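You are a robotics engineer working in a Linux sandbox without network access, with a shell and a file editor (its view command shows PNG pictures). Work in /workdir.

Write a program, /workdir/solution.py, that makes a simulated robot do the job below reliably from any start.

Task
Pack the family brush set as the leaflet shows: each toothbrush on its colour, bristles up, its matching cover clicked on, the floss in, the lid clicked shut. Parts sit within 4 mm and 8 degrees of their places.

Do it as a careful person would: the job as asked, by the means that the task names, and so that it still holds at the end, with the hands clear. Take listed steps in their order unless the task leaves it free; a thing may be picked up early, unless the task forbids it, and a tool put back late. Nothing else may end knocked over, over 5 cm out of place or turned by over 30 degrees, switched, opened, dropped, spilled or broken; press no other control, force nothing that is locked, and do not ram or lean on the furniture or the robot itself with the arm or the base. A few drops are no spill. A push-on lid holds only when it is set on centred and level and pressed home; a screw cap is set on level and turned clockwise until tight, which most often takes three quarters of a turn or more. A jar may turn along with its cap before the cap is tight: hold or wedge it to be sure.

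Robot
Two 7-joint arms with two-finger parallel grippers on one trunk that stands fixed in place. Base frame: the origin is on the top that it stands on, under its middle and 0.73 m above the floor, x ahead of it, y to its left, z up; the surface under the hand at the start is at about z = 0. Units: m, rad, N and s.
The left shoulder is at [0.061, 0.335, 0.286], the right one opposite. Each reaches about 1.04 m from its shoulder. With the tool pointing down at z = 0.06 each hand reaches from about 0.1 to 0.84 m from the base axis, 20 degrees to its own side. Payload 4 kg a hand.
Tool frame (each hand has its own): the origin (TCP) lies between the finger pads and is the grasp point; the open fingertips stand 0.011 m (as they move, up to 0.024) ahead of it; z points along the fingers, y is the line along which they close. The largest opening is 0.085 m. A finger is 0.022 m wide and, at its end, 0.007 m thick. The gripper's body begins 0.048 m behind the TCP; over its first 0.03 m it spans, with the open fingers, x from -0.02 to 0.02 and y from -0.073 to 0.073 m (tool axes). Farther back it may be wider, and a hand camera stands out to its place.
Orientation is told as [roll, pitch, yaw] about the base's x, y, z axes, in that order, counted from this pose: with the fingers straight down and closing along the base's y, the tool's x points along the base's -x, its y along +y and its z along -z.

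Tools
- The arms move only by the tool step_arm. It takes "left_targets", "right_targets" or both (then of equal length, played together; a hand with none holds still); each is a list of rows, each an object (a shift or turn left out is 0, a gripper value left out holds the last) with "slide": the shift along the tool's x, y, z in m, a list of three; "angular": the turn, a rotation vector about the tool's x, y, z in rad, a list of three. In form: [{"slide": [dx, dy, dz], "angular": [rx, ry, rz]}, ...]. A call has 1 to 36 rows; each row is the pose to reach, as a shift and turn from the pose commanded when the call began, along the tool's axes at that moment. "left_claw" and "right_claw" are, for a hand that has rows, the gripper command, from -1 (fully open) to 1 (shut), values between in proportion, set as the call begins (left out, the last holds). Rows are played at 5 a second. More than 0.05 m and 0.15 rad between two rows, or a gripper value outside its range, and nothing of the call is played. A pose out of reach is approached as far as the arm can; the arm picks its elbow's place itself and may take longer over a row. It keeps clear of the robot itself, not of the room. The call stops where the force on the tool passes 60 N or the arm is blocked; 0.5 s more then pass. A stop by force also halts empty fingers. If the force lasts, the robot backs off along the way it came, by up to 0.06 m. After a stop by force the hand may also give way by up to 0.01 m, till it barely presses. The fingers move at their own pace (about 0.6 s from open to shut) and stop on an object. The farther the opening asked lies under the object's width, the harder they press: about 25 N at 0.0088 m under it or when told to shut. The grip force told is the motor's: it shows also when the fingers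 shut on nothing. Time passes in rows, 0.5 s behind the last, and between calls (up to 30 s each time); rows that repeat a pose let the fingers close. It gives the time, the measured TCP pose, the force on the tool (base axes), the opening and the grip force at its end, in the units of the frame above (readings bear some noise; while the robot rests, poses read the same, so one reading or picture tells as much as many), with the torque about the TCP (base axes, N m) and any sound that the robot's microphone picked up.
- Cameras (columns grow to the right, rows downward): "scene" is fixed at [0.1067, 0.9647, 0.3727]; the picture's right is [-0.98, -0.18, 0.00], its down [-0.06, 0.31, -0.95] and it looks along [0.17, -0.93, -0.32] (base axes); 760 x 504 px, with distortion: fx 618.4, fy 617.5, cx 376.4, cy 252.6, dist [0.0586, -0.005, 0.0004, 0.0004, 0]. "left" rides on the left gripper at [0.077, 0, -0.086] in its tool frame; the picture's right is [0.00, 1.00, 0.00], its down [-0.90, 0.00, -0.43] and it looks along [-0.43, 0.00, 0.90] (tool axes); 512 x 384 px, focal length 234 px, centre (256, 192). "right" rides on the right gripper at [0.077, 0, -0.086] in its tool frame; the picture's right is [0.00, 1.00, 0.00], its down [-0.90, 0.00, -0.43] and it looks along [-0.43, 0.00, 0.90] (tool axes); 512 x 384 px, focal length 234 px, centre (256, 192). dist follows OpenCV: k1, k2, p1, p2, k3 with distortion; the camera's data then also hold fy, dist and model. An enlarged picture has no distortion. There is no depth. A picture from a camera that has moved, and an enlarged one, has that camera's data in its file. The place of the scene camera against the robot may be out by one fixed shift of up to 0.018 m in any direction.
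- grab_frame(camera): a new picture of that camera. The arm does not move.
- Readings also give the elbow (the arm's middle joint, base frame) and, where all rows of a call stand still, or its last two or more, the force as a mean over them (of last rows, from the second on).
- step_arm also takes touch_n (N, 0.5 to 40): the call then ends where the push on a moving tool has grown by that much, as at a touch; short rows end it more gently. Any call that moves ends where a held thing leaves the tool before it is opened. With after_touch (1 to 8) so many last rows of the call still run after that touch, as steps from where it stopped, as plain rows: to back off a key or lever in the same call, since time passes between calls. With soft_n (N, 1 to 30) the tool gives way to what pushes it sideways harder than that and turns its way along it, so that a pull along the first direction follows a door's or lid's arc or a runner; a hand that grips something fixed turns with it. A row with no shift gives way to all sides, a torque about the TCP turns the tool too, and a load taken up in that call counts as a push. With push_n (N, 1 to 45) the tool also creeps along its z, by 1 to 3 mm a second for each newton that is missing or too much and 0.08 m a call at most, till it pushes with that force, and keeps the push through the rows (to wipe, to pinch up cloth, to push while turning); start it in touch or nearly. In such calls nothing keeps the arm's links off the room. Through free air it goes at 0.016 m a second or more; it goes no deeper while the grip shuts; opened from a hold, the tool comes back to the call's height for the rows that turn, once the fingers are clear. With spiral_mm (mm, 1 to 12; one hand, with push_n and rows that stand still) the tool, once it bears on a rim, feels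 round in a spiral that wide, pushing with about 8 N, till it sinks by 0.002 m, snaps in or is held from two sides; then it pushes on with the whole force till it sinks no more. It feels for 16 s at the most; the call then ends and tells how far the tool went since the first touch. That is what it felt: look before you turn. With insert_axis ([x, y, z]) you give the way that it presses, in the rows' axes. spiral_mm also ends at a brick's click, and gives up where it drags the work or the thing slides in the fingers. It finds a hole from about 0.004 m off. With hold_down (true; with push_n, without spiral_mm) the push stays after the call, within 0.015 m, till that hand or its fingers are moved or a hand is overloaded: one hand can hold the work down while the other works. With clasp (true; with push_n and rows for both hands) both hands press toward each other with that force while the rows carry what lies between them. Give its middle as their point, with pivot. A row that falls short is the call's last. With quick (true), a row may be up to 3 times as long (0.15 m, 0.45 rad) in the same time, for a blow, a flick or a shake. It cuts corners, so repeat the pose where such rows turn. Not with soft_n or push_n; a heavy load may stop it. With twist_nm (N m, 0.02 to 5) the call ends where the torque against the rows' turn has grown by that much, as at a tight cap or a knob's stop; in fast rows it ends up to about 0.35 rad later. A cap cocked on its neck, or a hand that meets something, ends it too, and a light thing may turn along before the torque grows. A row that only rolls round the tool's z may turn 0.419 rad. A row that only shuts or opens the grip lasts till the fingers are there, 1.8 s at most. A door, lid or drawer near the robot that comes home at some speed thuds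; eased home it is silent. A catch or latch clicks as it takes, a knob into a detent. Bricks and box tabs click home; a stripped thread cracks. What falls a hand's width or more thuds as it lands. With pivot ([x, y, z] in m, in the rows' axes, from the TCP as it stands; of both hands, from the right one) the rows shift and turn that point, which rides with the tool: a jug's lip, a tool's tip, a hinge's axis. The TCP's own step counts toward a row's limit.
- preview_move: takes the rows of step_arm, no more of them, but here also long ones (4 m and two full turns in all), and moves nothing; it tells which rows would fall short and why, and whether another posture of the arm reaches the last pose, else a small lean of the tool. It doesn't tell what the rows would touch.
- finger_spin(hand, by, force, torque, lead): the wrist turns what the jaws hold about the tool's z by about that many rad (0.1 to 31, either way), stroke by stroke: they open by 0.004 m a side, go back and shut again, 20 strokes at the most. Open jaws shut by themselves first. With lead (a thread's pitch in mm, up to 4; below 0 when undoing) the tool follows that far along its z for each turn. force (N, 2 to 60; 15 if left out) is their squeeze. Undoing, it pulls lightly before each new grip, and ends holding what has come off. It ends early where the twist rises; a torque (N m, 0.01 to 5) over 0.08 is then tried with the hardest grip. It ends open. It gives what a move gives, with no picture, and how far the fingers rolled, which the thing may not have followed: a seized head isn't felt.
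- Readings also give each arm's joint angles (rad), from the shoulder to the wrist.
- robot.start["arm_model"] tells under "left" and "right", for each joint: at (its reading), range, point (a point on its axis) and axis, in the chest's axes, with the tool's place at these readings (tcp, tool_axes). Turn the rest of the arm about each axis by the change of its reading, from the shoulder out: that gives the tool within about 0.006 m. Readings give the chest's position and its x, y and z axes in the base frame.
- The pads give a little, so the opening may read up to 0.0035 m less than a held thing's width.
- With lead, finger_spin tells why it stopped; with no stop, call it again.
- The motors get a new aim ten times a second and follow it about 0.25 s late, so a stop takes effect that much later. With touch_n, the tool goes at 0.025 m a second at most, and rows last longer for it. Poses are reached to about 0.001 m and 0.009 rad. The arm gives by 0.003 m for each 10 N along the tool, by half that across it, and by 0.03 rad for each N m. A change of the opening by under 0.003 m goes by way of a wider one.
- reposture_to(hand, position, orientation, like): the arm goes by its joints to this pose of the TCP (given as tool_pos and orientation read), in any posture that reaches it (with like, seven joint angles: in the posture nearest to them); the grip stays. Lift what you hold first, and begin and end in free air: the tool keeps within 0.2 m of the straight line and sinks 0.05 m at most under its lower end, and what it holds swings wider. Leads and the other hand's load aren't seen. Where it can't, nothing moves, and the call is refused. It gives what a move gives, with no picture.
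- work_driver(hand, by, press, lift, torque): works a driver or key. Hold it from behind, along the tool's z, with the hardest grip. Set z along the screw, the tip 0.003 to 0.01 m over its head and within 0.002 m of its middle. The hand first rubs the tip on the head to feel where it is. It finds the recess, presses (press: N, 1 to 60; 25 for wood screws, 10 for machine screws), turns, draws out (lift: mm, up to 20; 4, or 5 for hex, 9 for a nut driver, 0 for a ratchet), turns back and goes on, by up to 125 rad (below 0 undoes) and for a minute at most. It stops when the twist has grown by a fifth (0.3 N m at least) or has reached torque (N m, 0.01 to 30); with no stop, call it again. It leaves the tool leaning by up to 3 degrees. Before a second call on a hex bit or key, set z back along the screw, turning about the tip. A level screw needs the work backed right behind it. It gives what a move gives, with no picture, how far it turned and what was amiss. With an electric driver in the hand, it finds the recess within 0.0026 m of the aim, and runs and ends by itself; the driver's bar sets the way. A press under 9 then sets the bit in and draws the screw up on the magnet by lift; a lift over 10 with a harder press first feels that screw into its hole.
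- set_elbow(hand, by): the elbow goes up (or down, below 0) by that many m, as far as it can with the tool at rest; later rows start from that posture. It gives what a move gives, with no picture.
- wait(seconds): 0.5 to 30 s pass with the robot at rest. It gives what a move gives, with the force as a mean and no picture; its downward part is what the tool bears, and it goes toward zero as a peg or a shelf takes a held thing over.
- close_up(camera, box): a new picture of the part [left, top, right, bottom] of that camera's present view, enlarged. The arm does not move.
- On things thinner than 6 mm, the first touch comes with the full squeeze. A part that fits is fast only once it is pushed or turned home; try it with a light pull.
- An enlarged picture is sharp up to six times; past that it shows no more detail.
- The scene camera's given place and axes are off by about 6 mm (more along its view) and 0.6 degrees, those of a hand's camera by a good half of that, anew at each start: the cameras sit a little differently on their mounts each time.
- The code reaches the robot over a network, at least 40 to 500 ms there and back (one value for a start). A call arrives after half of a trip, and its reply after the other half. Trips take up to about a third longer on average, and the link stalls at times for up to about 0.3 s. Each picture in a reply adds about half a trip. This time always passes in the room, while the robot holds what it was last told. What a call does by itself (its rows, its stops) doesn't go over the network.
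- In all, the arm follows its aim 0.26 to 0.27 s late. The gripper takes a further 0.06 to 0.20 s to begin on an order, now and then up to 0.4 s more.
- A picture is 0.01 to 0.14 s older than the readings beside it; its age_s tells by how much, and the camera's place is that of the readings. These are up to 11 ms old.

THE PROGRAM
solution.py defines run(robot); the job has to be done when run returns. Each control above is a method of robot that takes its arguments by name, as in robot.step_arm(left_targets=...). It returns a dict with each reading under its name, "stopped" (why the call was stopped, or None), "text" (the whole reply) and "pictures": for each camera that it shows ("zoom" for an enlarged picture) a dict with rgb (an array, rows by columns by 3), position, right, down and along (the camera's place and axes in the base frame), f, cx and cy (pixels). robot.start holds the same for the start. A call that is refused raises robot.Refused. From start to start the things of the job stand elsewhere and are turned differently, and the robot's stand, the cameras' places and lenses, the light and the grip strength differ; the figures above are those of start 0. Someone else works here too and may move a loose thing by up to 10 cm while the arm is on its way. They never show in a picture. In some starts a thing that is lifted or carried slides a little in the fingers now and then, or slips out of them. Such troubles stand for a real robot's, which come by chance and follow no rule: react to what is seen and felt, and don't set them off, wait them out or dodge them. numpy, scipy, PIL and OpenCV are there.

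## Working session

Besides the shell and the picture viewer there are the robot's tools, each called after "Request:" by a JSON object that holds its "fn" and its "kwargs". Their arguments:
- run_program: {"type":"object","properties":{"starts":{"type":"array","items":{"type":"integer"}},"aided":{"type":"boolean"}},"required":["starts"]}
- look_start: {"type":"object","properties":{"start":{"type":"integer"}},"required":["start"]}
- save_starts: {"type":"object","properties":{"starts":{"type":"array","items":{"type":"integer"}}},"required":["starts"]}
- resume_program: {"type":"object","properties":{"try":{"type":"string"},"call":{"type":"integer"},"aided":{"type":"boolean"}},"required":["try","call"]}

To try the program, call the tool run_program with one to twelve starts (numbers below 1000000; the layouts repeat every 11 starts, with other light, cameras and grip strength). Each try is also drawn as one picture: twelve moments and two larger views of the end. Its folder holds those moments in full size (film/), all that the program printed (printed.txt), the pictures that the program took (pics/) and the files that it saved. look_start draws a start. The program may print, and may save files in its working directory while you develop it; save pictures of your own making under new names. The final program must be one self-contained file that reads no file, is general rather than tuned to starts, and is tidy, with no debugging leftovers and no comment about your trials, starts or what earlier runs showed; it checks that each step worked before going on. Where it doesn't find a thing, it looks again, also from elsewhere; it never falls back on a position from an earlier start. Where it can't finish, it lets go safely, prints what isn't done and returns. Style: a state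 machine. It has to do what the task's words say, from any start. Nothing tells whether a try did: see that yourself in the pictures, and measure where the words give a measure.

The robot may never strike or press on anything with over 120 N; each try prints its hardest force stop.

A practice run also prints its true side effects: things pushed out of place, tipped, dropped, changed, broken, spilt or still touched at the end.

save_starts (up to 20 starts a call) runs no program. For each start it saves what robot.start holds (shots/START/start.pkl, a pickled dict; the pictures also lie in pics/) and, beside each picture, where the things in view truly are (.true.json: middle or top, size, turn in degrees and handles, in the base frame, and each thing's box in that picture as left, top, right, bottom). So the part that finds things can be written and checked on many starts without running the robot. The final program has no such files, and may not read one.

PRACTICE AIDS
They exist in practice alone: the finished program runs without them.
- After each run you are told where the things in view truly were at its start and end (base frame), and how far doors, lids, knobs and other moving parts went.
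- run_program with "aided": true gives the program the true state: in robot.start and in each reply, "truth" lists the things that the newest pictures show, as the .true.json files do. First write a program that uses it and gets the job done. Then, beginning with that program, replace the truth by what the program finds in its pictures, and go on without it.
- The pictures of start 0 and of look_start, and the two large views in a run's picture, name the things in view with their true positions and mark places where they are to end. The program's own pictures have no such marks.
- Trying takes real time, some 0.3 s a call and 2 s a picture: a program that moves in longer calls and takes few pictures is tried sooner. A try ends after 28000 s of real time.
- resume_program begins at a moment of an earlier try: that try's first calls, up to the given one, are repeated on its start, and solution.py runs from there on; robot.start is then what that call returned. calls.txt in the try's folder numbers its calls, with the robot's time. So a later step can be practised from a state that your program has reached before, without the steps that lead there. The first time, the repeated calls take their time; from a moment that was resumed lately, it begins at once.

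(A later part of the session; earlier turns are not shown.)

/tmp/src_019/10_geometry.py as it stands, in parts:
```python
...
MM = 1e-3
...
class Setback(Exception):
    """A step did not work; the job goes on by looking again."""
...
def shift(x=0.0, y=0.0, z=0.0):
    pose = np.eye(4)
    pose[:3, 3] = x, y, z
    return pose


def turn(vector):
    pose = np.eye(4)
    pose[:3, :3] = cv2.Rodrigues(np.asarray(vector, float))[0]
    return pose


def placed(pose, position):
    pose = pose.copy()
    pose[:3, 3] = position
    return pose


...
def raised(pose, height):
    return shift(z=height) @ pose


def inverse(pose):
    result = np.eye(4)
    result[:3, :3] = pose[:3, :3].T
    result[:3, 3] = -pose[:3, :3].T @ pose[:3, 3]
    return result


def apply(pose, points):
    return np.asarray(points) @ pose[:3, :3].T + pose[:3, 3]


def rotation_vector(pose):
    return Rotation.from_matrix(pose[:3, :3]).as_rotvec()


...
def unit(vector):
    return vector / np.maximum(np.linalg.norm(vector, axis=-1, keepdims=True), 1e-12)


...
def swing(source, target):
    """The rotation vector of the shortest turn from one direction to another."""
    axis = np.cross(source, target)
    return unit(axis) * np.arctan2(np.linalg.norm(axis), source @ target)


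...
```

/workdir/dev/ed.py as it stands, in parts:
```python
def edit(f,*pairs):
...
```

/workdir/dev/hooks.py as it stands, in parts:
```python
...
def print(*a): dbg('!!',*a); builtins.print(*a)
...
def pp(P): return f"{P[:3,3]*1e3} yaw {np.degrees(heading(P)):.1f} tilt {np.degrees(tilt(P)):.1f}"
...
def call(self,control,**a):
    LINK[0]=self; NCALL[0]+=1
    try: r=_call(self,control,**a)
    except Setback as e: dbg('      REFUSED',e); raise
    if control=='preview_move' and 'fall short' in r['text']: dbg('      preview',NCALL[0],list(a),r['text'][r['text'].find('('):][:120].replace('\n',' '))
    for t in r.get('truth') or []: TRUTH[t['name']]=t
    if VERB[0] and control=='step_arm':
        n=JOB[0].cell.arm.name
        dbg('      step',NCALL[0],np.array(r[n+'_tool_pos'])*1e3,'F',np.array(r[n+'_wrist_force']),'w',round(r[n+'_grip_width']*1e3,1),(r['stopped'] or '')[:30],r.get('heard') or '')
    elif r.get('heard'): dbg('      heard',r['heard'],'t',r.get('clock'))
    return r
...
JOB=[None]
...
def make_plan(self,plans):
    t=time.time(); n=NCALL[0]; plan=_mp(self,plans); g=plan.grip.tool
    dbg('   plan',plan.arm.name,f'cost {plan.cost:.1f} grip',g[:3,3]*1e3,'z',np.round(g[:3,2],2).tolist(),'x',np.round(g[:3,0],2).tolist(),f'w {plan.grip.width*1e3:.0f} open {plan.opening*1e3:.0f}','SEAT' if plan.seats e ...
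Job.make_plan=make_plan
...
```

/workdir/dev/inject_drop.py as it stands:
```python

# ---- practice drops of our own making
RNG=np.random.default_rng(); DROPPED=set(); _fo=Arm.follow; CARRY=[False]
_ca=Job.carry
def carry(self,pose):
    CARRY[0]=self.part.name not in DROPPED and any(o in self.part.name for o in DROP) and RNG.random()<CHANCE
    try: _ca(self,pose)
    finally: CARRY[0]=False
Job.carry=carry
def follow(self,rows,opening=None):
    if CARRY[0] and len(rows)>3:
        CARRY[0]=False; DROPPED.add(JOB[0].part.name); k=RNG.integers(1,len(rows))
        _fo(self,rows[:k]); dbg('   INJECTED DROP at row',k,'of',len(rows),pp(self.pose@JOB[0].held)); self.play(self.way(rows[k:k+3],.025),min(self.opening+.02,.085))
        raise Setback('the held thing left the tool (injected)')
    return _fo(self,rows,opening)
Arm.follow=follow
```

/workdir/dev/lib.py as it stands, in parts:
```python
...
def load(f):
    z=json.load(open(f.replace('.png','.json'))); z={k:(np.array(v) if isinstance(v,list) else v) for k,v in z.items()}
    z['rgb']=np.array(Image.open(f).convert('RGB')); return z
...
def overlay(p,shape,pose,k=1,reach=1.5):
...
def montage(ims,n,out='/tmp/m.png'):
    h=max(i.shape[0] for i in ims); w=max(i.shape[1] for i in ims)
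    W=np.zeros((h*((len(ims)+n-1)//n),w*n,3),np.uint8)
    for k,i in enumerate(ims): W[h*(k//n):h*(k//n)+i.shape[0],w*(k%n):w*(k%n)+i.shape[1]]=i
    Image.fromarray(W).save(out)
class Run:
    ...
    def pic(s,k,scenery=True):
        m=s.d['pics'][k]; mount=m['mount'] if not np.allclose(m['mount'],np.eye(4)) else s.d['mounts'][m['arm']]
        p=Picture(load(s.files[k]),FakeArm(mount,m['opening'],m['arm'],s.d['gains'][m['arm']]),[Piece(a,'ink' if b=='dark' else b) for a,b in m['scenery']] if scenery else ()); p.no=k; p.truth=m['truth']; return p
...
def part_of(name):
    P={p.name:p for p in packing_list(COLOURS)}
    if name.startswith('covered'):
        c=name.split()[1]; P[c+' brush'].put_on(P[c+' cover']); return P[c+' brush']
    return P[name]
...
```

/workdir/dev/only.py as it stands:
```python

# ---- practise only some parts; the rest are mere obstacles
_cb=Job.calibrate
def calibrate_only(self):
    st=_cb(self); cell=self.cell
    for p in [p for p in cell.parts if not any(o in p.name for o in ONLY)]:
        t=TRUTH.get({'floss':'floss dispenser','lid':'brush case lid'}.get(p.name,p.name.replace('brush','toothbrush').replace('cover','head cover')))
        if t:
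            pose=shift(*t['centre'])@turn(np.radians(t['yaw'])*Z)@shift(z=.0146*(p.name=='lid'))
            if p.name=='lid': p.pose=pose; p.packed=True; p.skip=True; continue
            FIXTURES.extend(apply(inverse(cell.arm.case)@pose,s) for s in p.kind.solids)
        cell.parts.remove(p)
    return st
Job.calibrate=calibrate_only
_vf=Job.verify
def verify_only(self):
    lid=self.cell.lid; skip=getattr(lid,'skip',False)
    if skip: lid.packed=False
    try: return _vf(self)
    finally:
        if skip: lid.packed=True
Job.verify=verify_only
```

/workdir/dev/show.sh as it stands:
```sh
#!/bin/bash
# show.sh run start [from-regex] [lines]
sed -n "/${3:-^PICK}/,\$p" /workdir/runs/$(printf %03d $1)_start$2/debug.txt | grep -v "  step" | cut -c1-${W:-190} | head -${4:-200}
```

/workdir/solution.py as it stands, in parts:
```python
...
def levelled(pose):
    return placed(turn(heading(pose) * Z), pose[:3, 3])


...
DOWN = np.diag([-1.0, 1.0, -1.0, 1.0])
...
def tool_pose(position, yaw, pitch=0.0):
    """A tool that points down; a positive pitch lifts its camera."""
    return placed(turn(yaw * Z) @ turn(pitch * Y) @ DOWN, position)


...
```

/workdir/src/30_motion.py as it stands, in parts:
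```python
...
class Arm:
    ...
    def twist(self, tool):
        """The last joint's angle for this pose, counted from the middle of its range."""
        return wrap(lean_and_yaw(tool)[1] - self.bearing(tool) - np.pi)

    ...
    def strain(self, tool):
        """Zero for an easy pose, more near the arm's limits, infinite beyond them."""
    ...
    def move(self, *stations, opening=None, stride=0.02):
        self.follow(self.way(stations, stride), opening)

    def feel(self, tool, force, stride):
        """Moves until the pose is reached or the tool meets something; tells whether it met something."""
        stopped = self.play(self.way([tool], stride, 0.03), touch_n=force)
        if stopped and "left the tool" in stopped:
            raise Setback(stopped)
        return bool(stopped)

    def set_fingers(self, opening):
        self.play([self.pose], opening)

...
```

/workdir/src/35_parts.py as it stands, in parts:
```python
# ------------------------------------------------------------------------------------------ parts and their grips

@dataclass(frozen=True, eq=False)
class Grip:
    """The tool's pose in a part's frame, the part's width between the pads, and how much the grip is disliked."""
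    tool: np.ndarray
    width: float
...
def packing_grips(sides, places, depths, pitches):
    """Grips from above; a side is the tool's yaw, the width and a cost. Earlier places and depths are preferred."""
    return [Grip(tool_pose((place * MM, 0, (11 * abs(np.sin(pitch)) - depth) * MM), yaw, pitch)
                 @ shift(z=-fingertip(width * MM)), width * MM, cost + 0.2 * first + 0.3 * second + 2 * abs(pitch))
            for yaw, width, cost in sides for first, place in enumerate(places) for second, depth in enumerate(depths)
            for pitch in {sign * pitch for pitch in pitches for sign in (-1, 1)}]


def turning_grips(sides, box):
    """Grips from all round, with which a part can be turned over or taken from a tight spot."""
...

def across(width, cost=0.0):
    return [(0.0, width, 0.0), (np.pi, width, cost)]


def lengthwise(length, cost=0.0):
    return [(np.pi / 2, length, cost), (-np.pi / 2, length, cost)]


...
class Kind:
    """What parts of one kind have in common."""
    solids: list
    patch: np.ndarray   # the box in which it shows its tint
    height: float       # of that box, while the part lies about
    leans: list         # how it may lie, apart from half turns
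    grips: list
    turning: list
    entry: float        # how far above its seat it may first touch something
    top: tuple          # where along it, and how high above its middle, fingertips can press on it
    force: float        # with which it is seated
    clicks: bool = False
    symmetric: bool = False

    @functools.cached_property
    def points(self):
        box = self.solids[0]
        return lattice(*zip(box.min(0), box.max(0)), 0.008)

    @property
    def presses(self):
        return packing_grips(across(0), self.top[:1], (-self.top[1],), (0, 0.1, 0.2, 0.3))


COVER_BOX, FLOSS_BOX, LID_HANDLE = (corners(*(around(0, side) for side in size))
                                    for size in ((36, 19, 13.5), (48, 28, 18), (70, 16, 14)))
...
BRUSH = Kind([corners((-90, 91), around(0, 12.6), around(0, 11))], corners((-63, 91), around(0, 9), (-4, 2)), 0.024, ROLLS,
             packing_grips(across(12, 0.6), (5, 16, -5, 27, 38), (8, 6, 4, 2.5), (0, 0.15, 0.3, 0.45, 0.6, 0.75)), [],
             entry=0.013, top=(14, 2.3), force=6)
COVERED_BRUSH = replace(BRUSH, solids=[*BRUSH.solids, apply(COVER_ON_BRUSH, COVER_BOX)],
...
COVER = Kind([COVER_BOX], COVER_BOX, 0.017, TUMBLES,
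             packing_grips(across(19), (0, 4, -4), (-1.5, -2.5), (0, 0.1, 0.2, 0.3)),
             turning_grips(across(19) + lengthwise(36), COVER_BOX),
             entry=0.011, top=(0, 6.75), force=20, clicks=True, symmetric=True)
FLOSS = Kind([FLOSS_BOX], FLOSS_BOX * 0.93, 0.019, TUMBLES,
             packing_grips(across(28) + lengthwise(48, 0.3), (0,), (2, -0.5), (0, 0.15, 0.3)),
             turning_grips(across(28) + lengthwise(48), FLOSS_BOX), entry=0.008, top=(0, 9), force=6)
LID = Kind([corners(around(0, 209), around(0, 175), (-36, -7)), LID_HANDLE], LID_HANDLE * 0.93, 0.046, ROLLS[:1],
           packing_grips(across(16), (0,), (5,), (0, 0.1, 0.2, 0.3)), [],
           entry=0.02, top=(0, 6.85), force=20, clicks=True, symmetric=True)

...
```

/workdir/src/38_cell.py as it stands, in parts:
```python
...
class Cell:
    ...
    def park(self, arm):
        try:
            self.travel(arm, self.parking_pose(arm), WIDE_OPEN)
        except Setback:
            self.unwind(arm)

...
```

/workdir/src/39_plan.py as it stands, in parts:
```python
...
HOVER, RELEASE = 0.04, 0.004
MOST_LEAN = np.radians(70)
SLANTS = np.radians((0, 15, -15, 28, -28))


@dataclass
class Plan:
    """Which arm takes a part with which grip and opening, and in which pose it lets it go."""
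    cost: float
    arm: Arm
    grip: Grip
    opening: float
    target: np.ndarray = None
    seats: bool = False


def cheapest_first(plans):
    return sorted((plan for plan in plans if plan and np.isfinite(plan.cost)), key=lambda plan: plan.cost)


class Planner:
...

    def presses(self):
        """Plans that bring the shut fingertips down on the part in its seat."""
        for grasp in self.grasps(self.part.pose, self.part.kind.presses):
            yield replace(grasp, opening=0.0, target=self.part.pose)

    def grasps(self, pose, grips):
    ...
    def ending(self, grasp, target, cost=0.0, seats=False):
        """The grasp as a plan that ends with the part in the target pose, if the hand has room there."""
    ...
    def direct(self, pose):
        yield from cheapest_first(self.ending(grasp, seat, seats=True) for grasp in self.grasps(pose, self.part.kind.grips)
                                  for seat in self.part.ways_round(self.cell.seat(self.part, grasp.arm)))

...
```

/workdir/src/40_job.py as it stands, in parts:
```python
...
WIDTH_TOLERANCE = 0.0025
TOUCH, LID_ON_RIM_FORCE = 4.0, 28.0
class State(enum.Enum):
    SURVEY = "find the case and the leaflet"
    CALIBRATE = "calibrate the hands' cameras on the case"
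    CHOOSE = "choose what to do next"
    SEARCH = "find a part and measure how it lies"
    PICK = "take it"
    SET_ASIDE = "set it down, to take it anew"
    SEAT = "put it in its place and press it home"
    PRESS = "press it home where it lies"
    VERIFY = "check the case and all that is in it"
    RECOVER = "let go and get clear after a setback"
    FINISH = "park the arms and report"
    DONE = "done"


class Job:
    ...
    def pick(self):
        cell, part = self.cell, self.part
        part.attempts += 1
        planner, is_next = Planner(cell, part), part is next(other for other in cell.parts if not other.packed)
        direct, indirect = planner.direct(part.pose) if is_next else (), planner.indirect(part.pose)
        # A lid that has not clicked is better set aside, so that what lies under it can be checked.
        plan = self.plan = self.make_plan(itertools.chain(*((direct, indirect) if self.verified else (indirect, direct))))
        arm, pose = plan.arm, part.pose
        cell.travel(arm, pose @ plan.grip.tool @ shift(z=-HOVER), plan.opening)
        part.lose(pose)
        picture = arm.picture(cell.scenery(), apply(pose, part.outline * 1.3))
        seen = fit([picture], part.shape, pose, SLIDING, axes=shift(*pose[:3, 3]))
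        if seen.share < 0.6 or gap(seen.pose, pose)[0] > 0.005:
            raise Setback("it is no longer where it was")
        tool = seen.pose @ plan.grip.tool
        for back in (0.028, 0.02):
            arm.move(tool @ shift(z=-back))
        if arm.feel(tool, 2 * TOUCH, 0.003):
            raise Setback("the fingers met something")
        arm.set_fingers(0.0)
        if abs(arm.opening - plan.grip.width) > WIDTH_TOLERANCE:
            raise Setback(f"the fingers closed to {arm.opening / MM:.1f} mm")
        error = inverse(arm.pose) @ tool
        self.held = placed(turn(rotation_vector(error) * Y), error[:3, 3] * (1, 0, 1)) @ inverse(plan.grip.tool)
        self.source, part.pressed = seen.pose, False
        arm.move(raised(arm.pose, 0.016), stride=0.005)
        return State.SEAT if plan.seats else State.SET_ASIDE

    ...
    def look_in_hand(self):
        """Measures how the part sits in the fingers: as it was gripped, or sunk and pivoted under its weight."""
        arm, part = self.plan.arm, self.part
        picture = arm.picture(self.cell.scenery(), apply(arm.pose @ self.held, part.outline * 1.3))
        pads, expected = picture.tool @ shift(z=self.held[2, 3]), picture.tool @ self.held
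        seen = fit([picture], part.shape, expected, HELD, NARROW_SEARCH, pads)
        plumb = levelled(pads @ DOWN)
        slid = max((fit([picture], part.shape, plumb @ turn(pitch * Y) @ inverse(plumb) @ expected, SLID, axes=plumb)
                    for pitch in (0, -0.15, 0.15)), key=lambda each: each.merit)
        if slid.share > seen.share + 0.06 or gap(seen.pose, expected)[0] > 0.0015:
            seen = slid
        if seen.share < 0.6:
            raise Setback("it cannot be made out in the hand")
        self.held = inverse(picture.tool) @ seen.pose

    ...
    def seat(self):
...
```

```bash
cd /workdir; cp -r src /tmp/src_before_handover; cat > /tmp/e3.py <<'EOF'
from ed import edit
edit('src/35_parts.py',('''def across(width, cost=0.0):
''','''def rolling_grips():
    """Grips on a brush that lies on either side or on its bristles."""
    return [replace(grip, tool=shift(z=-1.5 * MM) @ turn(quarters * np.pi / 2 * X) @ grip.tool)
            for quarters, width in ((1, 8), (2, 12), (3, 8))
            for grip in packing_grips(across(width), (50, -15, 38, 62, -25), (4, 2, 0), (0, 0.3, 0.6))]


def across(width, cost=0.0):
'''),
('''    grips: list
    turning: list
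    entry''','''    grips: list         # with which it is packed
    entry'''),
('''    clicks: bool = False
    symmetric''','''    turning: list = ()  # grips with which it is turned over by setting it down
    rolling: list = ()  # grips with which it is turned over by passing it to the other hand
    clicks: bool = False
    symmetric'''),
('''0.6, 0.75)), [],
             entry=0.013, top=(14, 2.3), force=6)''','''0.6, 0.75)),
             entry=0.013, top=(14, 2.3), force=6, rolling=rolling_grips())'''),
('''             turning_grips(across(19) + lengthwise(36), COVER_BOX),
             entry=0.011, top=(0, 6.75), force=20, clicks=True, symmetric=True)''',
'''             entry=0.011, top=(0, 6.75), force=20, turning=turning_grips(across(19) + lengthwise(36), COVER_BOX),
             clicks=True, symmetric=True)'''),
('''             turning_grips(across(28) + lengthwise(48), FLOSS_BOX), entry=0.008, top=(0, 9), force=6)''',
'''             entry=0.008, top=(0, 9), force=6, turning=turning_grips(across(28) + lengthwise(48), FLOSS_BOX))'''),
('''(0, 0.1, 0.2, 0.3)), [],
           entry''','''(0, 0.1, 0.2, 0.3)),
           entry'''))
edit('src/39_plan.py',('''SLANTS = np.radians((0, 15, -15, 28, -28))
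''','''SLANTS = np.radians((0, 15, -15, 28, -28))
MEETING_POINT = (0.38, 0.0, 0.26)
'''),
('''    seats: bool = False

''','''    seats: bool = False
    onward: "Plan" = None   # of the other hand, if that takes the part over at the target

'''),
('''    def presses(self):
''','''    def hand_overs(self, pose):
        """Plans that pass the part to the other hand in the air, so that this one has it the right way up."""
        kind, cell = self.part.kind, self.cell
        for give in self.grasps(pose, kind.rolling):
            taker, = (arm for arm in cell.arms if arm is not give.arm)
            takes = cheapest_first(self.ending(Plan(grip.cost, taker, grip, grip.width + 0.02), cell.seat(self.part, taker),
                                               seats=True) for grip in kind.grips if give.grip.leaves_room_for(grip))
            yield from cheapest_first(plan for take in takes[:6] for plan in self.meetings(give, take))[:2]

    @staticmethod
    def meetings(give, take):
        """The ways to hold the part out so that each hand comes from its own side."""
        between = unit(give.grip.tool[:3, 2] - take.grip.tool[:3, 2])
        for angle in np.radians(np.arange(0, 360, 15)):
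            pose = shift(*MEETING_POINT) @ turn(angle * Y) @ turn(swing(between, -np.sign(give.arm.shoulder[1]) * Y))
            tools = [(plan.arm, pose @ plan.grip.tool) for plan in (give, take)]
            cost = sum(arm.strain(tool) + 0.5 * abs(arm.twist(tool)) + 3 * tool[2, 2] for arm, tool in tools)
            yield replace(give, cost=give.cost + take.cost + cost, target=pose, onward=take)

    def presses(self):
'''))
edit('src/35_parts.py',('''    cost: float


def packing''','''    cost: float

    def leaves_room_for(self, other):
        """Whether two hands with these grips lie far enough apart along the part, at the fingertips and at the palm."""
        tips, palms = apply(self.tool, TIP_AND_PALM)[:, 0] - apply(other.tool, TIP_AND_PALM)[:, 0]
        return abs(tips) > 0.032 and np.sign(tips) * palms > 0.06


def packing'''),
('''parts and their grips

''','''parts and their grips

TIP_AND_PALM = ((0, 0, 0.023), (0, 0, -0.05))


'''))
edit('src/40_job.py',('''    SEAT = "put''','''    HAND_OVER = "pass it to the other hand"
    SEAT = "put'''),
('''        direct, indirect = planner.direct(part.pose) if is_next else (), planner.indirect(part.pose)
''','''        direct = itertools.chain(planner.direct(part.pose), planner.hand_overs(part.pose)) if is_next else ()
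        indirect = planner.indirect(part.pose)
'''),
(('''        tool = seen.pose @ plan.grip.tool
        for back''','''    def carry(self'''),'''        self.held = self.close_on(plan, seen.pose)
        self.source, part.pressed = seen.pose, False
        arm.move(raised(arm.pose, 0.016), stride=0.005)
        return State.SEAT if plan.seats else State.HAND_OVER if plan.onward else State.SET_ASIDE

    @staticmethod
    def close_on(plan, pose):
        """Grips the part at the pose; returns its pose in the tool's frame."""
        arm, tool = plan.arm, pose @ plan.grip.tool
        for back in (0.028, 0.02):
            arm.move(tool @ shift(z=-back))
        if arm.feel(tool, 2 * TOUCH, 0.003):
            raise Setback("the fingers met something")
        arm.set_fingers(0.0)
        if abs(arm.opening - plan.grip.width) > WIDTH_TOLERANCE:
            raise Setback(f"the fingers closed to {arm.opening / MM:.1f} mm")
        error = inverse(arm.pose) @ tool
        return placed(turn(rotation_vector(error) * Y), error[:3, 3] * (1, 0, 1)) @ inverse(plan.grip.tool)

    def hand_over(self):
        give, take = self.plan, self.plan.onward
        self.carry(give.target)
        self.look_in_hand()
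        pose, leaving = give.arm.pose @ self.held, take
        try:
            take.arm.move(*(pose @ take.grip.tool @ shift(z=-back) for back in (0.12, HOVER)), opening=take.opening,
                          stride=0.04)
            self.held = self.close_on(take, pose)
            self.plan, self.source, self.cell.arm, leaving = take, None, take.arm, give
        finally:
            leaving.arm.set_fingers(leaving.grip.width + 0.02)
            leaving.arm.move(leaving.arm.pose @ shift(z=-0.08))
            self.cell.park(leaving.arm)
        return State.SEAT

'''))
edit('dev/inject_drop.py',("        raise Setback('the held","        self.set_fingers(0.0)\n        raise Setback('the held"))
edit('dev/hooks.py',("'SEAT' if plan.seats else 'to '+pp(plan.target)","'SEAT' if plan.seats else 'to '+pp(plan.target)+(f' ONWARD {plan.onward.grip.tool[:3,3]*1e3} z {np.round(plan.onward.grip.tool[:3,2],2).tolist()}' if plan.onward else '')"),
("n=JOB[0].cell.arm.name","n='left' if 'left_targets' in a else 'right'"))
EOF
./py /tmp/e3.py; ./build; sed -n '/def pick/,/def carry/p' src/40_job.py; cat dev/ed.py; python - <<'EOF'
import pickle,glob
s=pickle.load(open(glob.glob('/workdir/shots/*/start.pkl')[0],'rb'))
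print(s['arm_model']['left']['range'])
EOF
```

```text
    def pick(self):
        cell, part = self.cell, self.part
        part.attempts += 1
        planner, is_next = Planner(cell, part), part is next(other for other in cell.parts if not other.packed)
        direct = itertools.chain(planner.direct(part.pose), planner.hand_overs(part.pose)) if is_next else ()
        indirect = planner.indirect(part.pose)
        # A lid that has not clicked is better set aside, so that what lies under it can be checked.
        plan = self.plan = self.make_plan(itertools.chain(*((direct, indirect) if self.verified else (indirect, direct))))
        arm, pose = plan.arm, part.pose
        cell.travel(arm, pose @ plan.grip.tool @ shift(z=-HOVER), plan.opening)
        part.lose(pose)
        picture = arm.picture(cell.scenery(), apply(pose, part.outline * 1.3))
        seen = fit([picture], part.shape, pose, SLIDING, axes=shift(*pose[:3, 3]))
        if seen.share < 0.6 or gap(seen.pose, pose)[0] > 0.005:
            raise Setback("it is no longer where it was")
        self.held = self.close_on(plan, seen.pose)
        self.source, part.pressed = seen.pose, False
        arm.move(raised(arm.pose, 0.016), stride=0.005)
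        return State.SEAT if plan.seats else State.HAND_OVER if plan.onward else State.SET_ASIDE

    @staticmethod
    def close_on(plan, pose):
        """Grips the part at the pose; returns its pose in the tool's frame."""
        arm, tool = plan.arm, pose @ plan.grip.tool
        for back in (0.028, 0.02):
            arm.move(tool @ shift(z=-back))
        if arm.feel(tool, 2 * TOUCH, 0.003):
            raise Setback("the fingers met something")
        arm.set_fingers(0.0)
        if abs(arm.opening - plan.grip.width) > WIDTH_TOLERANCE:
            raise Setback(f"the fingers closed to {arm.opening / MM:.1f} mm")
        error = inverse(arm.pose) @ tool
        return placed(turn(rotation_vector(error) * Y), error[:3, 3] * (1, 0, 1)) @ inverse(plan.grip.tool)

    def hand_over(self):
        give, take = self.plan, self.plan.onward
        self.carry(give.target)
        self.look_in_hand()
        pose, leaving = give.arm.pose @ self.held, take
        try:
            take.arm.move(*(pose @ take.grip.tool @ shift(z=-back) for back in (0.12, HOVER)), opening=take.opening,
                          stride=0.04)
            self.held = self.close_on(take, pose)
            self.plan, self.source, self.cell.arm, leaving = take, None, take.arm, give
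        finally:
            leaving.arm.set_fingers(leaving.grip.width + 0.02)
            leaving.arm.move(leaving.arm.pose @ shift(z=-0.08))
            self.cell.park(leaving.arm)
        return State.SEAT

    def carry(self, pose):
def edit(f,*pairs):
    f='/workdir/'+f; s=open(f).read()
    for a,b in pairs:
        if isinstance(a,tuple):
            i=s.index(a[0]); j=s.index(a[1],i) if a[1] else len(s); s=s[:i]+b+s[j:]
        else:
            assert a in s,(f,a); s=s.replace(a,b)
    open(f,'w').write(s)
[[-3.05433, 3.05433], [-2.19911, 2.19911], [-3.05433, 3.05433], [0.03491, 2.53073], [-3.05433, 3.05433], [-2.04204, 2.04204], [-3.05433, 3.05433]]
```

```bash
cd /workdir; cat > /tmp/e4.py <<'EOF'
from ed import edit
edit('src/40_job.py',("plumb = levelled(pads @ DOWN)","plumb = pads @ turn(np.arctan2(-pads[2, 0], max(-pads[2, 2], 0.5)) * Y)"))
EOF
./py /tmp/e4.py; cat > /tmp/t5.py <<'EOF'
from lib import *
for p in (0.3,-0.6):
    pads=tool_pose((0,0,0),1.,p); plumb = pads @ turn(np.arctan2(-pads[2, 0], max(-pads[2, 2], 0.5)) * Y); print(plumb[:3,:3])
EOF
./py /tmp/t5.py; ./build; cat dev/only.py dev/inject_drop.py >> solution.py; echo "ONLY=['brush']; DROP=['brush']; CHANCE=1" >> solution.py; python -m py_compile solution.py
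```

```text
[[-0.54 -0.84 -0.  ]
 [-0.84  0.54 -0.  ]
 [-0.    0.   -1.  ]]
[[-0.54 -0.84 -0.  ]
 [-0.84  0.54  0.  ]
 [ 0.    0.   -1.  ]]
```

Request:
{"fn": "run_program", "kwargs": {"starts": [0,1,3,5], "aided": true}}

```text
start 0: the program crashed; ended at 224 s after 160 calls; force stops 0; side effects: none; picture: runs/025_start0/film.png
truly, at the start (base frame, m): blue toothbrush middle [0.265, 0.429, 0.026], turned -90.0 degrees; pink toothbrush middle [0.365, 0.429, 0.026], turned -90.0 degrees; green toothbrush middle [0.215, 0.429, 0.026], turned -90.0 degrees; orange toothbrush middle [0.315, 0.429, 0.026], turned -90.0 degrees; floss dispenser middle [0.433, 0.367, 0.019], turned -70.0 degrees; blue head cover middle [0.149, 0.122, 0.01], turned 140.0 degrees; pink head cover middle [0.456, 0.17, 0.015], turned 127.0 degrees; green head cover middle [0.417, 0.235, 0.017], turned 87.0 degrees; orange head cover middle [0.164, 0.023, 0.015], turned 177.0 degrees; brush case lid middle [0.345, -0.161, 0.032], turned 28.0 degrees; brush case middle [0.275, 0.17, 0.019], turned -90.0 degrees; brush set board middle [0.31, 0.17, 0.012], turned -90.0 degrees; brush set leaflet middle [0.606, 0.216, 0.133], turned -87.0 degrees
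truly, at the end (base frame, m): blue toothbrush middle [0.265, 0.429, 0.026], turned -90.0 degrees; pink toothbrush middle [0.365, 0.429, 0.026], turned -90.0 degrees; green toothbrush middle [0.215, 0.429, 0.026], turned -90.0 degrees; orange toothbrush middle [0.263, 0.206, 0.029], turned -88.0 degrees; floss dispenser middle [0.433, 0.367, 0.019], turned -70.0 degrees; blue head cover middle [0.149, 0.122, 0.01], turned 140.0 degrees; pink head cover middle [0.456, 0.17, 0.015], turned 127.0 degrees; green head cover middle [0.417, 0.235, 0.017], turned 87.0 degrees; orange head cover middle [0.164, 0.023, 0.015], turned 177.0 degrees; brush case lid middle [0.345, -0.161, 0.032], turned 28.0 degrees; brush case middle [0.275, 0.17, 0.019], turned -90.0 degrees; brush set board middle [0.31, 0.17, 0.012], turned -90.0 degrees; brush set leaflet middle [0.606, 0.216, 0.133], turned -87.0 degrees
Could not put it in its place and press it home (orange brush): the held thing left the tool (injected)
Traceback (most recent call last):
  File "solution.py", line 1789, in run
    try: job.run()
         ~~~~~~~^^
  File "solution.py", line 1379, in run
    state = getattr(self, state.name.lower())()
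  File "solution.py", line 1764, in g
    return f(self)
  File "solution.py", line 1481, in pick
    plan = self.plan = self.make_plan(itertools.chain(*((direct, indirect) if self.verified else (indirect, direct))))
                       ~~~~~~~~~~~~~~^^^^^^^^^^^^^^^^^^^^^^^^^^^^^^^^^^^^^^^^^^^^^^^^^^^^^^^^^^^^^^^^^^^^^^^^^^^^^^^^^
  File "solution.py", line 1770, in make_plan
    t=time.time(); n=NCALL[0]; plan=_mp(self,plans); g=plan.grip.tool
                                    ~~~^^^^^^^^^^^^
  File "solution.py", line 1457, in make_plan
    for plan in plans:
                ^^^^^
  File "solution.py", line 1247, in indirect
    yield from self.detours(pose, upright, self.direct)
  File "solution.py", line 1332, in detours
    grasps, options = self.grasps(pose, self.part.kind.grips + self.part.kind.turning), []
                                        ~~~~~~~~~~~~~~~~~~~~~^~~~~~~~~~~~~~~~~~~~~~~~
TypeError: can only concatenate list (not "tuple") to list

start 1: the program ran to its end; ended at 867 s after 675 calls; force stops 0; side effects: none; picture: runs/025_start1/film.png
truly, at the start (base frame, m): blue toothbrush middle [0.265, 0.429, 0.026], turned -90.0 degrees; pink toothbrush middle [0.365, 0.429, 0.026], turned -90.0 degrees; green toothbrush middle [0.215, 0.429, 0.026], turned -90.0 degrees; orange toothbrush middle [0.315, 0.429, 0.026], turned -90.0 degrees; floss dispenser middle [0.085, 0.231, 0.009], turned -175.0 degrees; blue head cover middle [0.42, 0.084, 0.017], turned 29.0 degrees; pink head cover middle [0.455, 0.171, 0.015], turned 133.0 degrees; green head cover middle [0.281, 0.304, 0.017], turned -176.0 degrees; orange head cover middle [0.428, 0.422, 0.017], turned 103.0 degrees; brush case lid middle [0.331, -0.159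, 0.032], turned 30.0 degrees; brush set leaflet middle [0.603, 0.283, 0.133], turned -88.0 degrees; brush set board middle [0.31, 0.17, 0.012], turned -90.0 degrees; brush case middle [0.275, 0.17, 0.019], turned -90.0 degrees; slip printer middle [0.425, 0.94, 0.064], turned -90.0 degrees
truly, at the end (base frame, m): blue toothbrush middle [0.338, 0.168, 0.026], turned -90.0 degrees; pink toothbrush middle [0.307, 0.168, 0.026], turned -90.0 degrees; green toothbrush middle [0.278, 0.169, 0.026], turned -90.0 degrees; orange toothbrush middle [0.248, 0.171, 0.026], turned -90.0 degrees; floss dispenser middle [0.085, 0.231, 0.009], turned -175.0 degrees; blue head cover middle [0.42, 0.084, 0.017], turned 29.0 degrees; pink head cover middle [0.455, 0.171, 0.015], turned 133.0 degrees; green head cover middle [0.281, 0.304, 0.017], turned -176.0 degrees; orange head cover middle [0.428, 0.422, 0.017], turned 103.0 degrees; brush case lid middle [0.331, -0.159, 0.032], turned 30.0 degrees
Could not put it in its place and press it home (orange brush): the held thing left the tool (injected)
Could not pass it to the other hand (orange brush): it cannot be made out in the hand
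Could not set it down, to take it anew (orange brush): stopped in row 23 (right hand): the held thing left the tool; the commanded pose is now the measured one
Could not pass it to the other hand (orange brush): it cannot be made out in the hand
Could not pass it to the other hand (orange brush): it cannot be made out in the hand
Could not pass it to the other hand (orange brush): it cannot be made out in the hand
Could not pass it to the other hand (orange brush): it cannot be made out in the hand
Could not pass it to the other hand (orange brush): it cannot be made out in the hand
Could not put it in its place and press it home (green brush): the held thing left the tool (injected)
Could not put it in its place and press it home (pink brush): the held thing left the tool (injected)
Could not put it in its place and press it home (blue brush): the held thing left the tool (injected)
The set is packed and the lid has clicked shut.

start 3: the program ran to its end; ended at 564 s after 489 calls; force stops 0; side effects: none; picture: runs/025_start3/film.png
truly, at the start (base frame, m): blue toothbrush middle [0.265, 0.229, 0.026], turned -90.0 degrees; pink toothbrush middle [0.365, 0.229, 0.026], turned -90.0 degrees; green toothbrush middle [0.215, 0.229, 0.026], turned -90.0 degrees; orange toothbrush middle [0.315, 0.229, 0.026], turned -90.0 degrees; blue head cover middle [0.455, -0.054, 0.015], turned -135.0 degrees; pink head cover middle [0.386, -0.226, 0.017], turned 69.0 degrees; green head cover middle [0.465, -0.226, 0.01], turned 110.0 degrees; orange head cover middle [0.466, 0.199, 0.01], turned 102.0 degrees; brush case lid middle [0.248, -0.38, 0.03], turned -164.0 degrees; brush case middle [0.275, -0.03, 0.019], turned -90.0 degrees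; brush set board middle [0.31, -0.03, 0.012], turned -90.0 degrees; brush set leaflet middle [0.603, 0.039, 0.133], turned -94.0 degrees; slip printer middle [0.425, 0.74, 0.064], turned -90.0 degrees; blue plug middle [0.258, 0.672, 0.006], turned -90.0 degrees
truly, at the end (base frame, m): blue toothbrush middle [0.338, -0.031, 0.026], turned -90.0 degrees; pink toothbrush middle [0.308, -0.031, 0.026], turned -90.0 degrees; green toothbrush middle [0.277, -0.031, 0.026], turned -90.0 degrees; orange toothbrush middle [0.248, -0.03, 0.026], turned -90.0 degrees; floss dispenser middle [0.145, 0.145, 0.014], turned 148.0 degrees; blue head cover middle [0.455, -0.054, 0.015], turned -135.0 degrees; pink head cover middle [0.386, -0.226, 0.017], turned 69.0 degrees; green head cover middle [0.465, -0.226, 0.01], turned 110.0 degrees; orange head cover middle [0.466, 0.199, 0.01], turned 102.0 degrees; brush case lid middle [0.248, -0.38, 0.03], turned -164.0 degrees; blue plug middle [0.258, 0.672, 0.006], turned -90.0 degrees; slip printer middle [0.425, 0.74, 0.064], turned -90.0 degrees
Could not put it in its place and press it home (orange brush): the held thing left the tool (injected)
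Could not put it in its place and press it home (green brush): the held thing left the tool (injected)
Could not put it in its place and press it home (pink brush): the held thing left the tool (injected)
Could not take it (pink brush): it is no longer where it was
Could not put it in its place and press it home (blue brush): the held thing left the tool (injected)
The set is packed and the lid has clicked shut.

start 5: the program ran to its end; ended at 436 s after 360 calls; force stops 0; side effects: none; picture: runs/025_start5/film.png
truly, at the start (base frame, m): blue toothbrush middle [0.265, 0.329, 0.026], turned -90.0 degrees; pink toothbrush middle [0.365, 0.329, 0.026], turned -90.0 degrees; green toothbrush middle [0.215, 0.329, 0.026], turned -90.0 degrees; orange toothbrush middle [0.315, 0.329, 0.026], turned -90.0 degrees; floss dispenser middle [0.161, 0.242, 0.017], turned -150.0 degrees; pink head cover middle [0.181, 0.354, 0.017], turned -69.0 degrees; green head cover middle [0.334, 0.209, 0.017], turned -13.0 degrees; orange head cover middle [0.466, 0.192, 0.011], turned -65.0 degrees; brush case lid middle [0.36, -0.22, 0.032], turned -85.0 degrees; brush set board middle [0.31, 0.07, 0.012], turned -90.0 degrees; brush case middle [0.275, 0.07, 0.019], turned -90.0 degrees; brush set leaflet middle [0.61, 0.059, 0.133], turned -90.0 degrees; slip printer middle [0.425, 0.84, 0.064], turned -90.0 degrees; blue plug middle [0.258, 0.772, 0.006], turned -90.0 degrees
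truly, at the end (base frame, m): blue toothbrush middle [0.265, 0.329, 0.026], turned -90.0 degrees; pink toothbrush middle [0.365, 0.329, 0.026], turned -90.0 degrees; green toothbrush middle [0.215, 0.329, 0.026], turned -90.0 degrees; orange toothbrush middle [0.274, 0.118, 0.033], turned -93.0 degrees; floss dispenser middle [0.161, 0.242, 0.017], turned -150.0 degrees; blue head cover middle [0.187, -0.12, 0.017], turned 5.0 degrees; pink head cover middle [0.181, 0.354, 0.017], turned -69.0 degrees; green head cover middle [0.334, 0.209, 0.017], turned -13.0 degrees; orange head cover middle [0.466, 0.192, 0.011], turned -65.0 degrees; brush case lid middle [0.36, -0.22, 0.032], turned -85.0 degrees
Could not put it in its place and press it home (orange brush): the held thing left the tool (injected)
Could not pass it to the other hand (orange brush): it cannot be made out in the hand
Could not pass it to the other hand (orange brush): it cannot be made out in the hand
Could not pass it to the other hand (orange brush): it cannot be made out in the hand
Could not pass it to the other hand (orange brush): it cannot be made out in the hand
Could not pass it to the other hand (orange brush): it cannot be made out in the hand
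Could not pass it to the other hand (orange brush): it cannot be made out in the hand
Could not pass it to the other hand (orange brush): it cannot be made out in the hand
Not packed: orange brush, green brush, pink brush, blue brush.
```

```bash
cd /workdir; for s in 0 1 3 5; do echo == $s; W=230 dev/show.sh 25 $s INJECTED 400 | grep -E "INJ|examine|plan|pick|in hand|HAND|!!|preview|SHORT" | head -24; done
```

```text
== 0
   INJECTED DROP at row 9 of 12 [258.5 217.6  54.6] yaw 89.8 tilt 0.2
!! Could not put it in its place and press it home (orange brush): the held thing left the tool (injected)
   examine orange brush pics [33, 34, 35] [262.7 206.9  28.8] yaw 91.6 tilt 52.3 share 0.88/691 TRUE [263. 206.  29.] yaw -88.0 tilt 54
  File "solution.py", line 1481, in pick
    plan = self.plan = self.make_plan(itertools.chain(*((direct, indirect) if self.verified else (indirect, direct))))
  File "solution.py", line 1770, in make_plan
    t=time.time(); n=NCALL[0]; plan=_mp(self,plans); g=plan.grip.tool
  File "solution.py", line 1457, in make_plan
    for plan in plans:
== 1
   INJECTED DROP at row 7 of 12 [273.2 261.2  51. ] yaw 90.1 tilt 0.2
!! Could not put it in its place and press it home (orange brush): the held thing left the tool (injected)
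   examine orange brush pics [33, 34, 35] [277.4 245.2  27.7] yaw 96.9 tilt 172.0 share 0.90/590 TRUE [277. 246.  30.] yaw -83.0 tilt 7
   plan right cost 1.6 grip [ 50.   -0.  -21.5] z [0.0, 0.0, 1.0] x [1.0, 0.0, -0.0] w 12 open 28 to [380.   0. 260.] yaw -99.1 tilt 102.9 ONWARD [-5.4  0.  18.4] z [0.43, 0.0, -0.9] (5 calls)
   pick orange brush pics [36] [ 1.4 -0.4  0.2] rot [-0.  -0.   0.1] share 0.86/189 TRUE [277. 246.  30.] yaw -83.0 tilt 7 bias [-0.4  0.2  0.5]
HAND_OVER orange brush call 176 t 241
   in hand: chosen [0. 0. 0.] rot [0. 0. 0.] ['0.46', '0.44', '0.43', '0.46'] slid [ 0.3 -0.1  2.8] rot [-0.   2.8 -0. ] pic 37 est [379.6  -0.2 258.5] yaw -98.3 tilt 102.9 TRUE [380.   1. 259.] yaw 83.0 tilt 74
!! Could not pass it to the other hand (orange brush): it cannot be made out in the hand
!! Could not set it down, to take it anew (orange brush): stopped in row 23 (right hand): the held thing left the tool; the commanded pose is now the measured one
   examine orange brush pics [38, 39, 40] [245.9 211.1  20. ] yaw 8.8 tilt 176.9 share 0.95/590 TRUE [246. 211.  21.] yaw -171.0 tilt 177
   plan right cost 3.3 grip [-22.1  -0.  -25.7] z [0.3, 0.0, 0.96] x [-0.96, 0.0, 0.3] w 12 open 22 to [380.   0. 260.] yaw 172.4 tilt 86.5 ONWARD [34.4  0.  17.4] z [0.15, 0.0, -0.99] (2 calls)
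   pick orange brush pics [41] [-0.4 -0.2  0. ] rot [ 0.  -0.   0.1] share 0.90/165 TRUE [246. 211.  21.] yaw -171.0 tilt 177 bias [-0.2  0.3  0.4]
HAND_OVER orange brush call 206 t 284
   in hand: chosen [0. 0. 0.] rot [0. 0. 0.] ['0.58', '0.51', '0.51', '0.51'] slid [1.  0.2 0.2] rot [ 0.1 -0.5  0.1] pic 42 est [378.6   1.4 258.6] yaw 172.3 tilt 86.4 TRUE [378.   2. 258.] yaw -8.0 tilt 86
!! Could not pass it to the other hand (orange brush): it cannot be made out in the hand
   examine orange brush pics [43, 44, 45] [246.8 210.2  20.1] yaw 8.6 tilt 176.9 share 0.93/545 TRUE [247. 210.  21.] yaw -171.0 tilt 177
   plan right cost 3.0 grip [-22.1  -0.  -25.7] z [0.3, 0.0, 0.96] x [-0.96, 0.0, 0.3] w 12 open 28 to [380.   0. 260.] yaw 172.4 tilt 86.5 ONWARD [34.4  0.  17.4] z [0.15, 0.0, -0.99] (2 calls)
   pick orange brush pics [46] [-0.2 -0.2  0. ] rot [ 0.  -0.   0.1] share 0.90/166 TRUE [247. 210.  21.] yaw -171.0 tilt 177 bias [-0.4  0.3  0.4]
HAND_OVER orange brush call 235 t 323
   in hand: chosen [0. 0. 0.] rot [0. 0. 0.] ['0.57', '0.58', '0.58', '0.58'] slid [0.2 0.  0.1] rot [-0.   0.3 -0. ] pic 47 est [380.   -0.8 258.9] yaw 172.4 tilt 86.3 TRUE [380.  -2. 259.] yaw -7.0 tilt 88
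!! Could not pass it to the other hand (orange brush): it cannot be made out in the hand
   examine orange brush pics [48, 49, 50] [245.5 210.5  20.2] yaw 8.6 tilt 176.8 share 0.93/552 TRUE [246. 211.  21.] yaw -171.0 tilt 177
   plan right cost 3.0 grip [-22.1  -0.  -25.7] z [0.3, 0.0, 0.96] x [-0.96, 0.0, 0.3] w 12 open 28 to [380.   0. 260.] yaw 172.4 tilt 86.5 ONWARD [34.4  0.  17.4] z [0.15, 0.0, -0.99] (2 calls)
   pick orange brush pics [51] [-0.3 -0.1  0. ] rot [0.  0.  0.1] share 0.91/164 TRUE [246. 211.  21.] yaw -171.0 tilt 177 bias [-0.3  0.1  0.4]
== 3
   INJECTED DROP at row 4 of 12 [286.6 134.   46.1] yaw 90.4 tilt 0.2
!! Could not put it in its place and press it home (orange brush): the held thing left the tool (injected)
   examine orange brush pics [34, 35, 36] [285.3 131.2  26.2] yaw -89.4 tilt 162.8 share 0.51/465 TRUE [286. 129.  29.] yaw -90.0 tilt 2
   examine orange brush pics [39, 40, 41] [285.1 128.2  29. ] yaw 90.5 tilt 2.6 share 0.92/833 TRUE [286. 129.  29.] yaw -90.0 tilt 2
   plan left cost 0.4 grip [-5.  0. 16.] z [0.0, 0.0, -1.0] x [-1.0, 0.0, 0.0] w 12 open 28 SEAT (2 calls)
   pick orange brush pics [42] [-0.2 -0.1 -0. ] rot [-0.  0.  0.] share 0.89/279 TRUE [286. 129.  29.] yaw -90.0 tilt 2 bias [ 0.2  0.8 -0.1]
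   in hand: chosen [-0.1  0.2  0. ] rot [-0.   0.1  0.2] ['0.84', '0.84', '0.84', '0.84'] slid [-0.1  0.2  0.4] rot [0.  0.2 0.2] pic 43 est [245.7 -30.5  54. ] yaw 90.3 tilt 0.2 TRUE [247. -30.  54.] yaw -90.0 tilt 0
   plan right cost 0.9 grip [ 5.  0. 16.] z [0.0, 0.0, -1.0] x [1.0, -0.0, 0.0] w 12 open 28 SEAT (4 calls)
   pick green brush pics [47] [ 0.4 -1.   0. ] rot [ 0.   0.  -0.1] share 0.88/259 TRUE [215. 229.  26.] yaw -90.0 tilt 0 bias [-0.3  0.2  0.6]
   INJECTED DROP at row 5 of 12 [242.5 111.3  48. ] yaw 89.6 tilt 0.4
!! Could not put it in its place and press it home (green brush): the held thing left the tool (injected)
   examine green brush pics [51, 52, 53] [258.8  94.2  25.2] yaw 98.8 tilt 7.0 share 0.87/727 TRUE [259.  95.  26.] yaw -81.0 tilt 6
   plan right cost 0.4 grip [ 5.  0. 16.] z [0.0, 0.0, -1.0] x [-1.0, 0.0, 0.0] w 12 open 28 SEAT (2 calls)
   pick green brush pics [54] [ 0.1 -0.2  0. ] rot [ 0.  -0.  -0.1] share 0.87/304 TRUE [259.  95.  26.] yaw -81.0 tilt 6 bias [0.  0.1 0.6]
   in hand: chosen [0.1 0.1 0. ] rot [0.  0.1 0.1] ['0.84', '0.83', '0.82', '0.83'] slid [0.3 0.1 0. ] rot [-0.   0.8  0. ] pic 55 est [277.7 -30.4  56.7] yaw 90.0 tilt 0.2 TRUE [278. -30.  57.] yaw -90.0 tilt 1
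   plan left cost 0.3 grip [ 5.  0. 16.] z [0.0, 0.0, -1.0] x [-1.0, 0.0, 0.0] w 12 open 28 SEAT (4 calls)
   pick pink brush pics [59] [-0.1  0.2  0. ] rot [-0.   0.   0.1] share 0.89/301 TRUE [365. 229.  26.] yaw -90.0 tilt 0 bias [0.3 1.  0.1]
   INJECTED DROP at row 9 of 12 [316.2  17.   52. ] yaw 90.3 tilt 0.1
!! Could not put it in its place and press it home (pink brush): the held thing left the tool (injected)
   examine pink brush pics [63, 64, 65] [320.9  44.2  31.4] yaw -90.0 tilt 37.1 share 0.78/391 TRUE [322.  16.  31.] yaw -90.0 tilt 40
   plan left cost 1.6 grip [27.  0. 18.] z [0.0, 0.0, -1.0] x [-1.0, 0.0, 0.0] w 12 open 22 SEAT (2 calls)
   pick pink brush pics [66] [-5.5  0.3  0.2] rot [-0.  -1.   1.3] share 0.48/289 TRUE [322.  16.  31.] yaw -90.0 tilt 40 bias [-0.8 -0.1  0.7]
!! Could not take it (pink brush): it is no longer where it was
   examine pink brush pics [67, 68, 69] [321.1  15.1  30.9] yaw 90.3 tilt 38.4 share 0.91/648 TRUE [322.  16.  31.] yaw -90.0 tilt 40
== 5
   INJECTED DROP at row 9 of 12 [262.  115.7  53.4] yaw 90.0 tilt 0.2
!! Could not put it in its place and press it home (orange brush): the held thing left the tool (injected)
   examine orange brush pics [34, 35, 36] [273.3 113.9  34.1] yaw 86.7 tilt 101.6 share 0.85/574 TRUE [273. 113.  33.] yaw -93.0 tilt 101
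   plan left cost 0.6 grip [-15.   20.   -1.5] z [0.0, -1.0, 0.0] x [-1.0, 0.0, 0.0] w 8 open 24 to [380.   0. 260.] yaw -6.4 tilt 45.5 ONWARD [41.6 -0.  17.4] z [-0.15, 0.0, -0.99] (2 calls)
   pick orange brush pics [37] [-0.2  0.   0.1] rot [-0.  -0.2  0. ] share 0.82/207 TRUE [273. 113.  33.] yaw -93.0 tilt 101 bias [-1.  -0.3 -0.2]
HAND_OVER orange brush call 170 t 206
   in hand: chosen [0. 0. 0.] rot [0. 0. 0.] ['0.38', '0.43', '0.43', '0.41'] slid [-0.1 -5.   0.1] rot [-0.1  0.2 -3.4] pic 38 est [380.5  -0.9 260.5] yaw -6.2 tilt 45.6 TRUE [380.  -2. 260.] yaw 173.0 tilt 46
!! Could not pass it to the other hand (orange brush): it cannot be made out in the hand
   examine orange brush pics [39, 40, 41] [273.1 113.8  32.7] yaw 86.5 tilt 105.6 share 0.85/661 TRUE [273. 114.  33.] yaw -93.0 tilt 101
   plan left cost 0.7 grip [-15.   20.   -1.5] z [0.0, -1.0, 0.0] x [-1.0, 0.0, 0.0] w 8 open 24 to [380.   0. 260.] yaw -6.4 tilt 45.5 ONWARD [41.6 -0.  17.4] z [-0.15, 0.0, -0.99] (2 calls)
   pick orange brush pics [42] [0.  0.1 0.3] rot [ 0.   0.1 -0. ] share 0.81/204 TRUE [273. 114.  33.] yaw -93.0 tilt 101 bias [-1.2 -0.6  0. ]
HAND_OVER orange brush call 199 t 239
   in hand: chosen [0. 0. 0.] rot [0. 0. 0.] ['0.38', '0.40', '0.38', '0.39'] slid [ 0.  -4.4 -0.2] rot [-0.1  0.3 -3.4] pic 43 est [380.6  -1.7 258.8] yaw -6.1 tilt 45.9 TRUE [381.  -2. 259.] yaw 174.0 tilt 46
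!! Could not pass it to the other hand (orange brush): it cannot be made out in the hand
   examine orange brush pics [44, 45, 46] [273.4 114.   32.9] yaw 86.2 tilt 103.5 share 0.86/654 TRUE [273. 114.  33.] yaw -94.0 tilt 100
   plan left cost 0.7 grip [-15.   20.   -1.5] z [0.0, -1.0, 0.0] x [-1.0, 0.0, 0.0] w 8 open 24 to [380.   0. 260.] yaw -6.4 tilt 45.5 ONWARD [41.6 -0.  17.4] z [-0.15, 0.0, -0.99] (2 calls)
   pick orange brush pics [47] [-0.1 -0.  -0.1] rot [ 0.   0.1 -0. ] share 0.84/204 TRUE [273. 114.  33.] yaw -94.0 tilt 100 bias [-0.8 -0.6  0. ]
HAND_OVER orange brush call 228 t 275
   in hand: chosen [0. 0. 0.] rot [0. 0. 0.] ['0.44', '0.40', '0.43', '0.38'] slid [-0.2 -3.7  0.2] rot [-0.   0.1 -2.9] pic 48 est [381.1  -2.1 258.7] yaw -6.5 tilt 45.7 TRUE [381.  -3. 259.] yaw 173.0 tilt 44
!! Could not pass it to the other hand (orange brush): it cannot be made out in the hand
   examine orange brush pics [49, 50, 51] [273.8 113.8  32.5] yaw 86.3 tilt 103.7 share 0.86/662 TRUE [273. 114.  33.] yaw -94.0 tilt 100
   plan left cost 0.7 grip [-15.   20.   -1.5] z [0.0, -1.0, 0.0] x [-1.0, 0.0, 0.0] w 8 open 24 to [380.   0. 260.] yaw -6.4 tilt 45.5 ONWARD [41.6 -0.  17.4] z [-0.15, 0.0, -0.99] (2 calls)
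   pick orange brush pics [52] [0.1 0.  0.1] rot [-0. -0.  0.] share 0.82/203 TRUE [273. 114.  33.] yaw -94.0 tilt 100 bias [-1.  -0.4  0.4]
HAND_OVER orange brush call 257 t 309
```

```bash
cd /workdir; cat > /tmp/h1.py <<'EOF'
from lib import *
ims=[]
for st,k in ((1,37),(1,42),(5,38)):
    r=Run(25,st); l=next(l for l in r.log if l['what']=='look_in_hand' and l['pics']==[k]); p=r.pic(k)
    ims.append(overlay(p,part_of(l['name']).shape,l['pose']))
r=Run(25,1); l=next(l for l in r.log if l['pics']==[33,34,35])
for k in l['pics']: ims.append(overlay(r.pic(k),None,None))
montage([cv2.resize(i,(640,480)) for i in ims],3)
EOF
./py /tmp/h1.py
```

```text
(no output)
```

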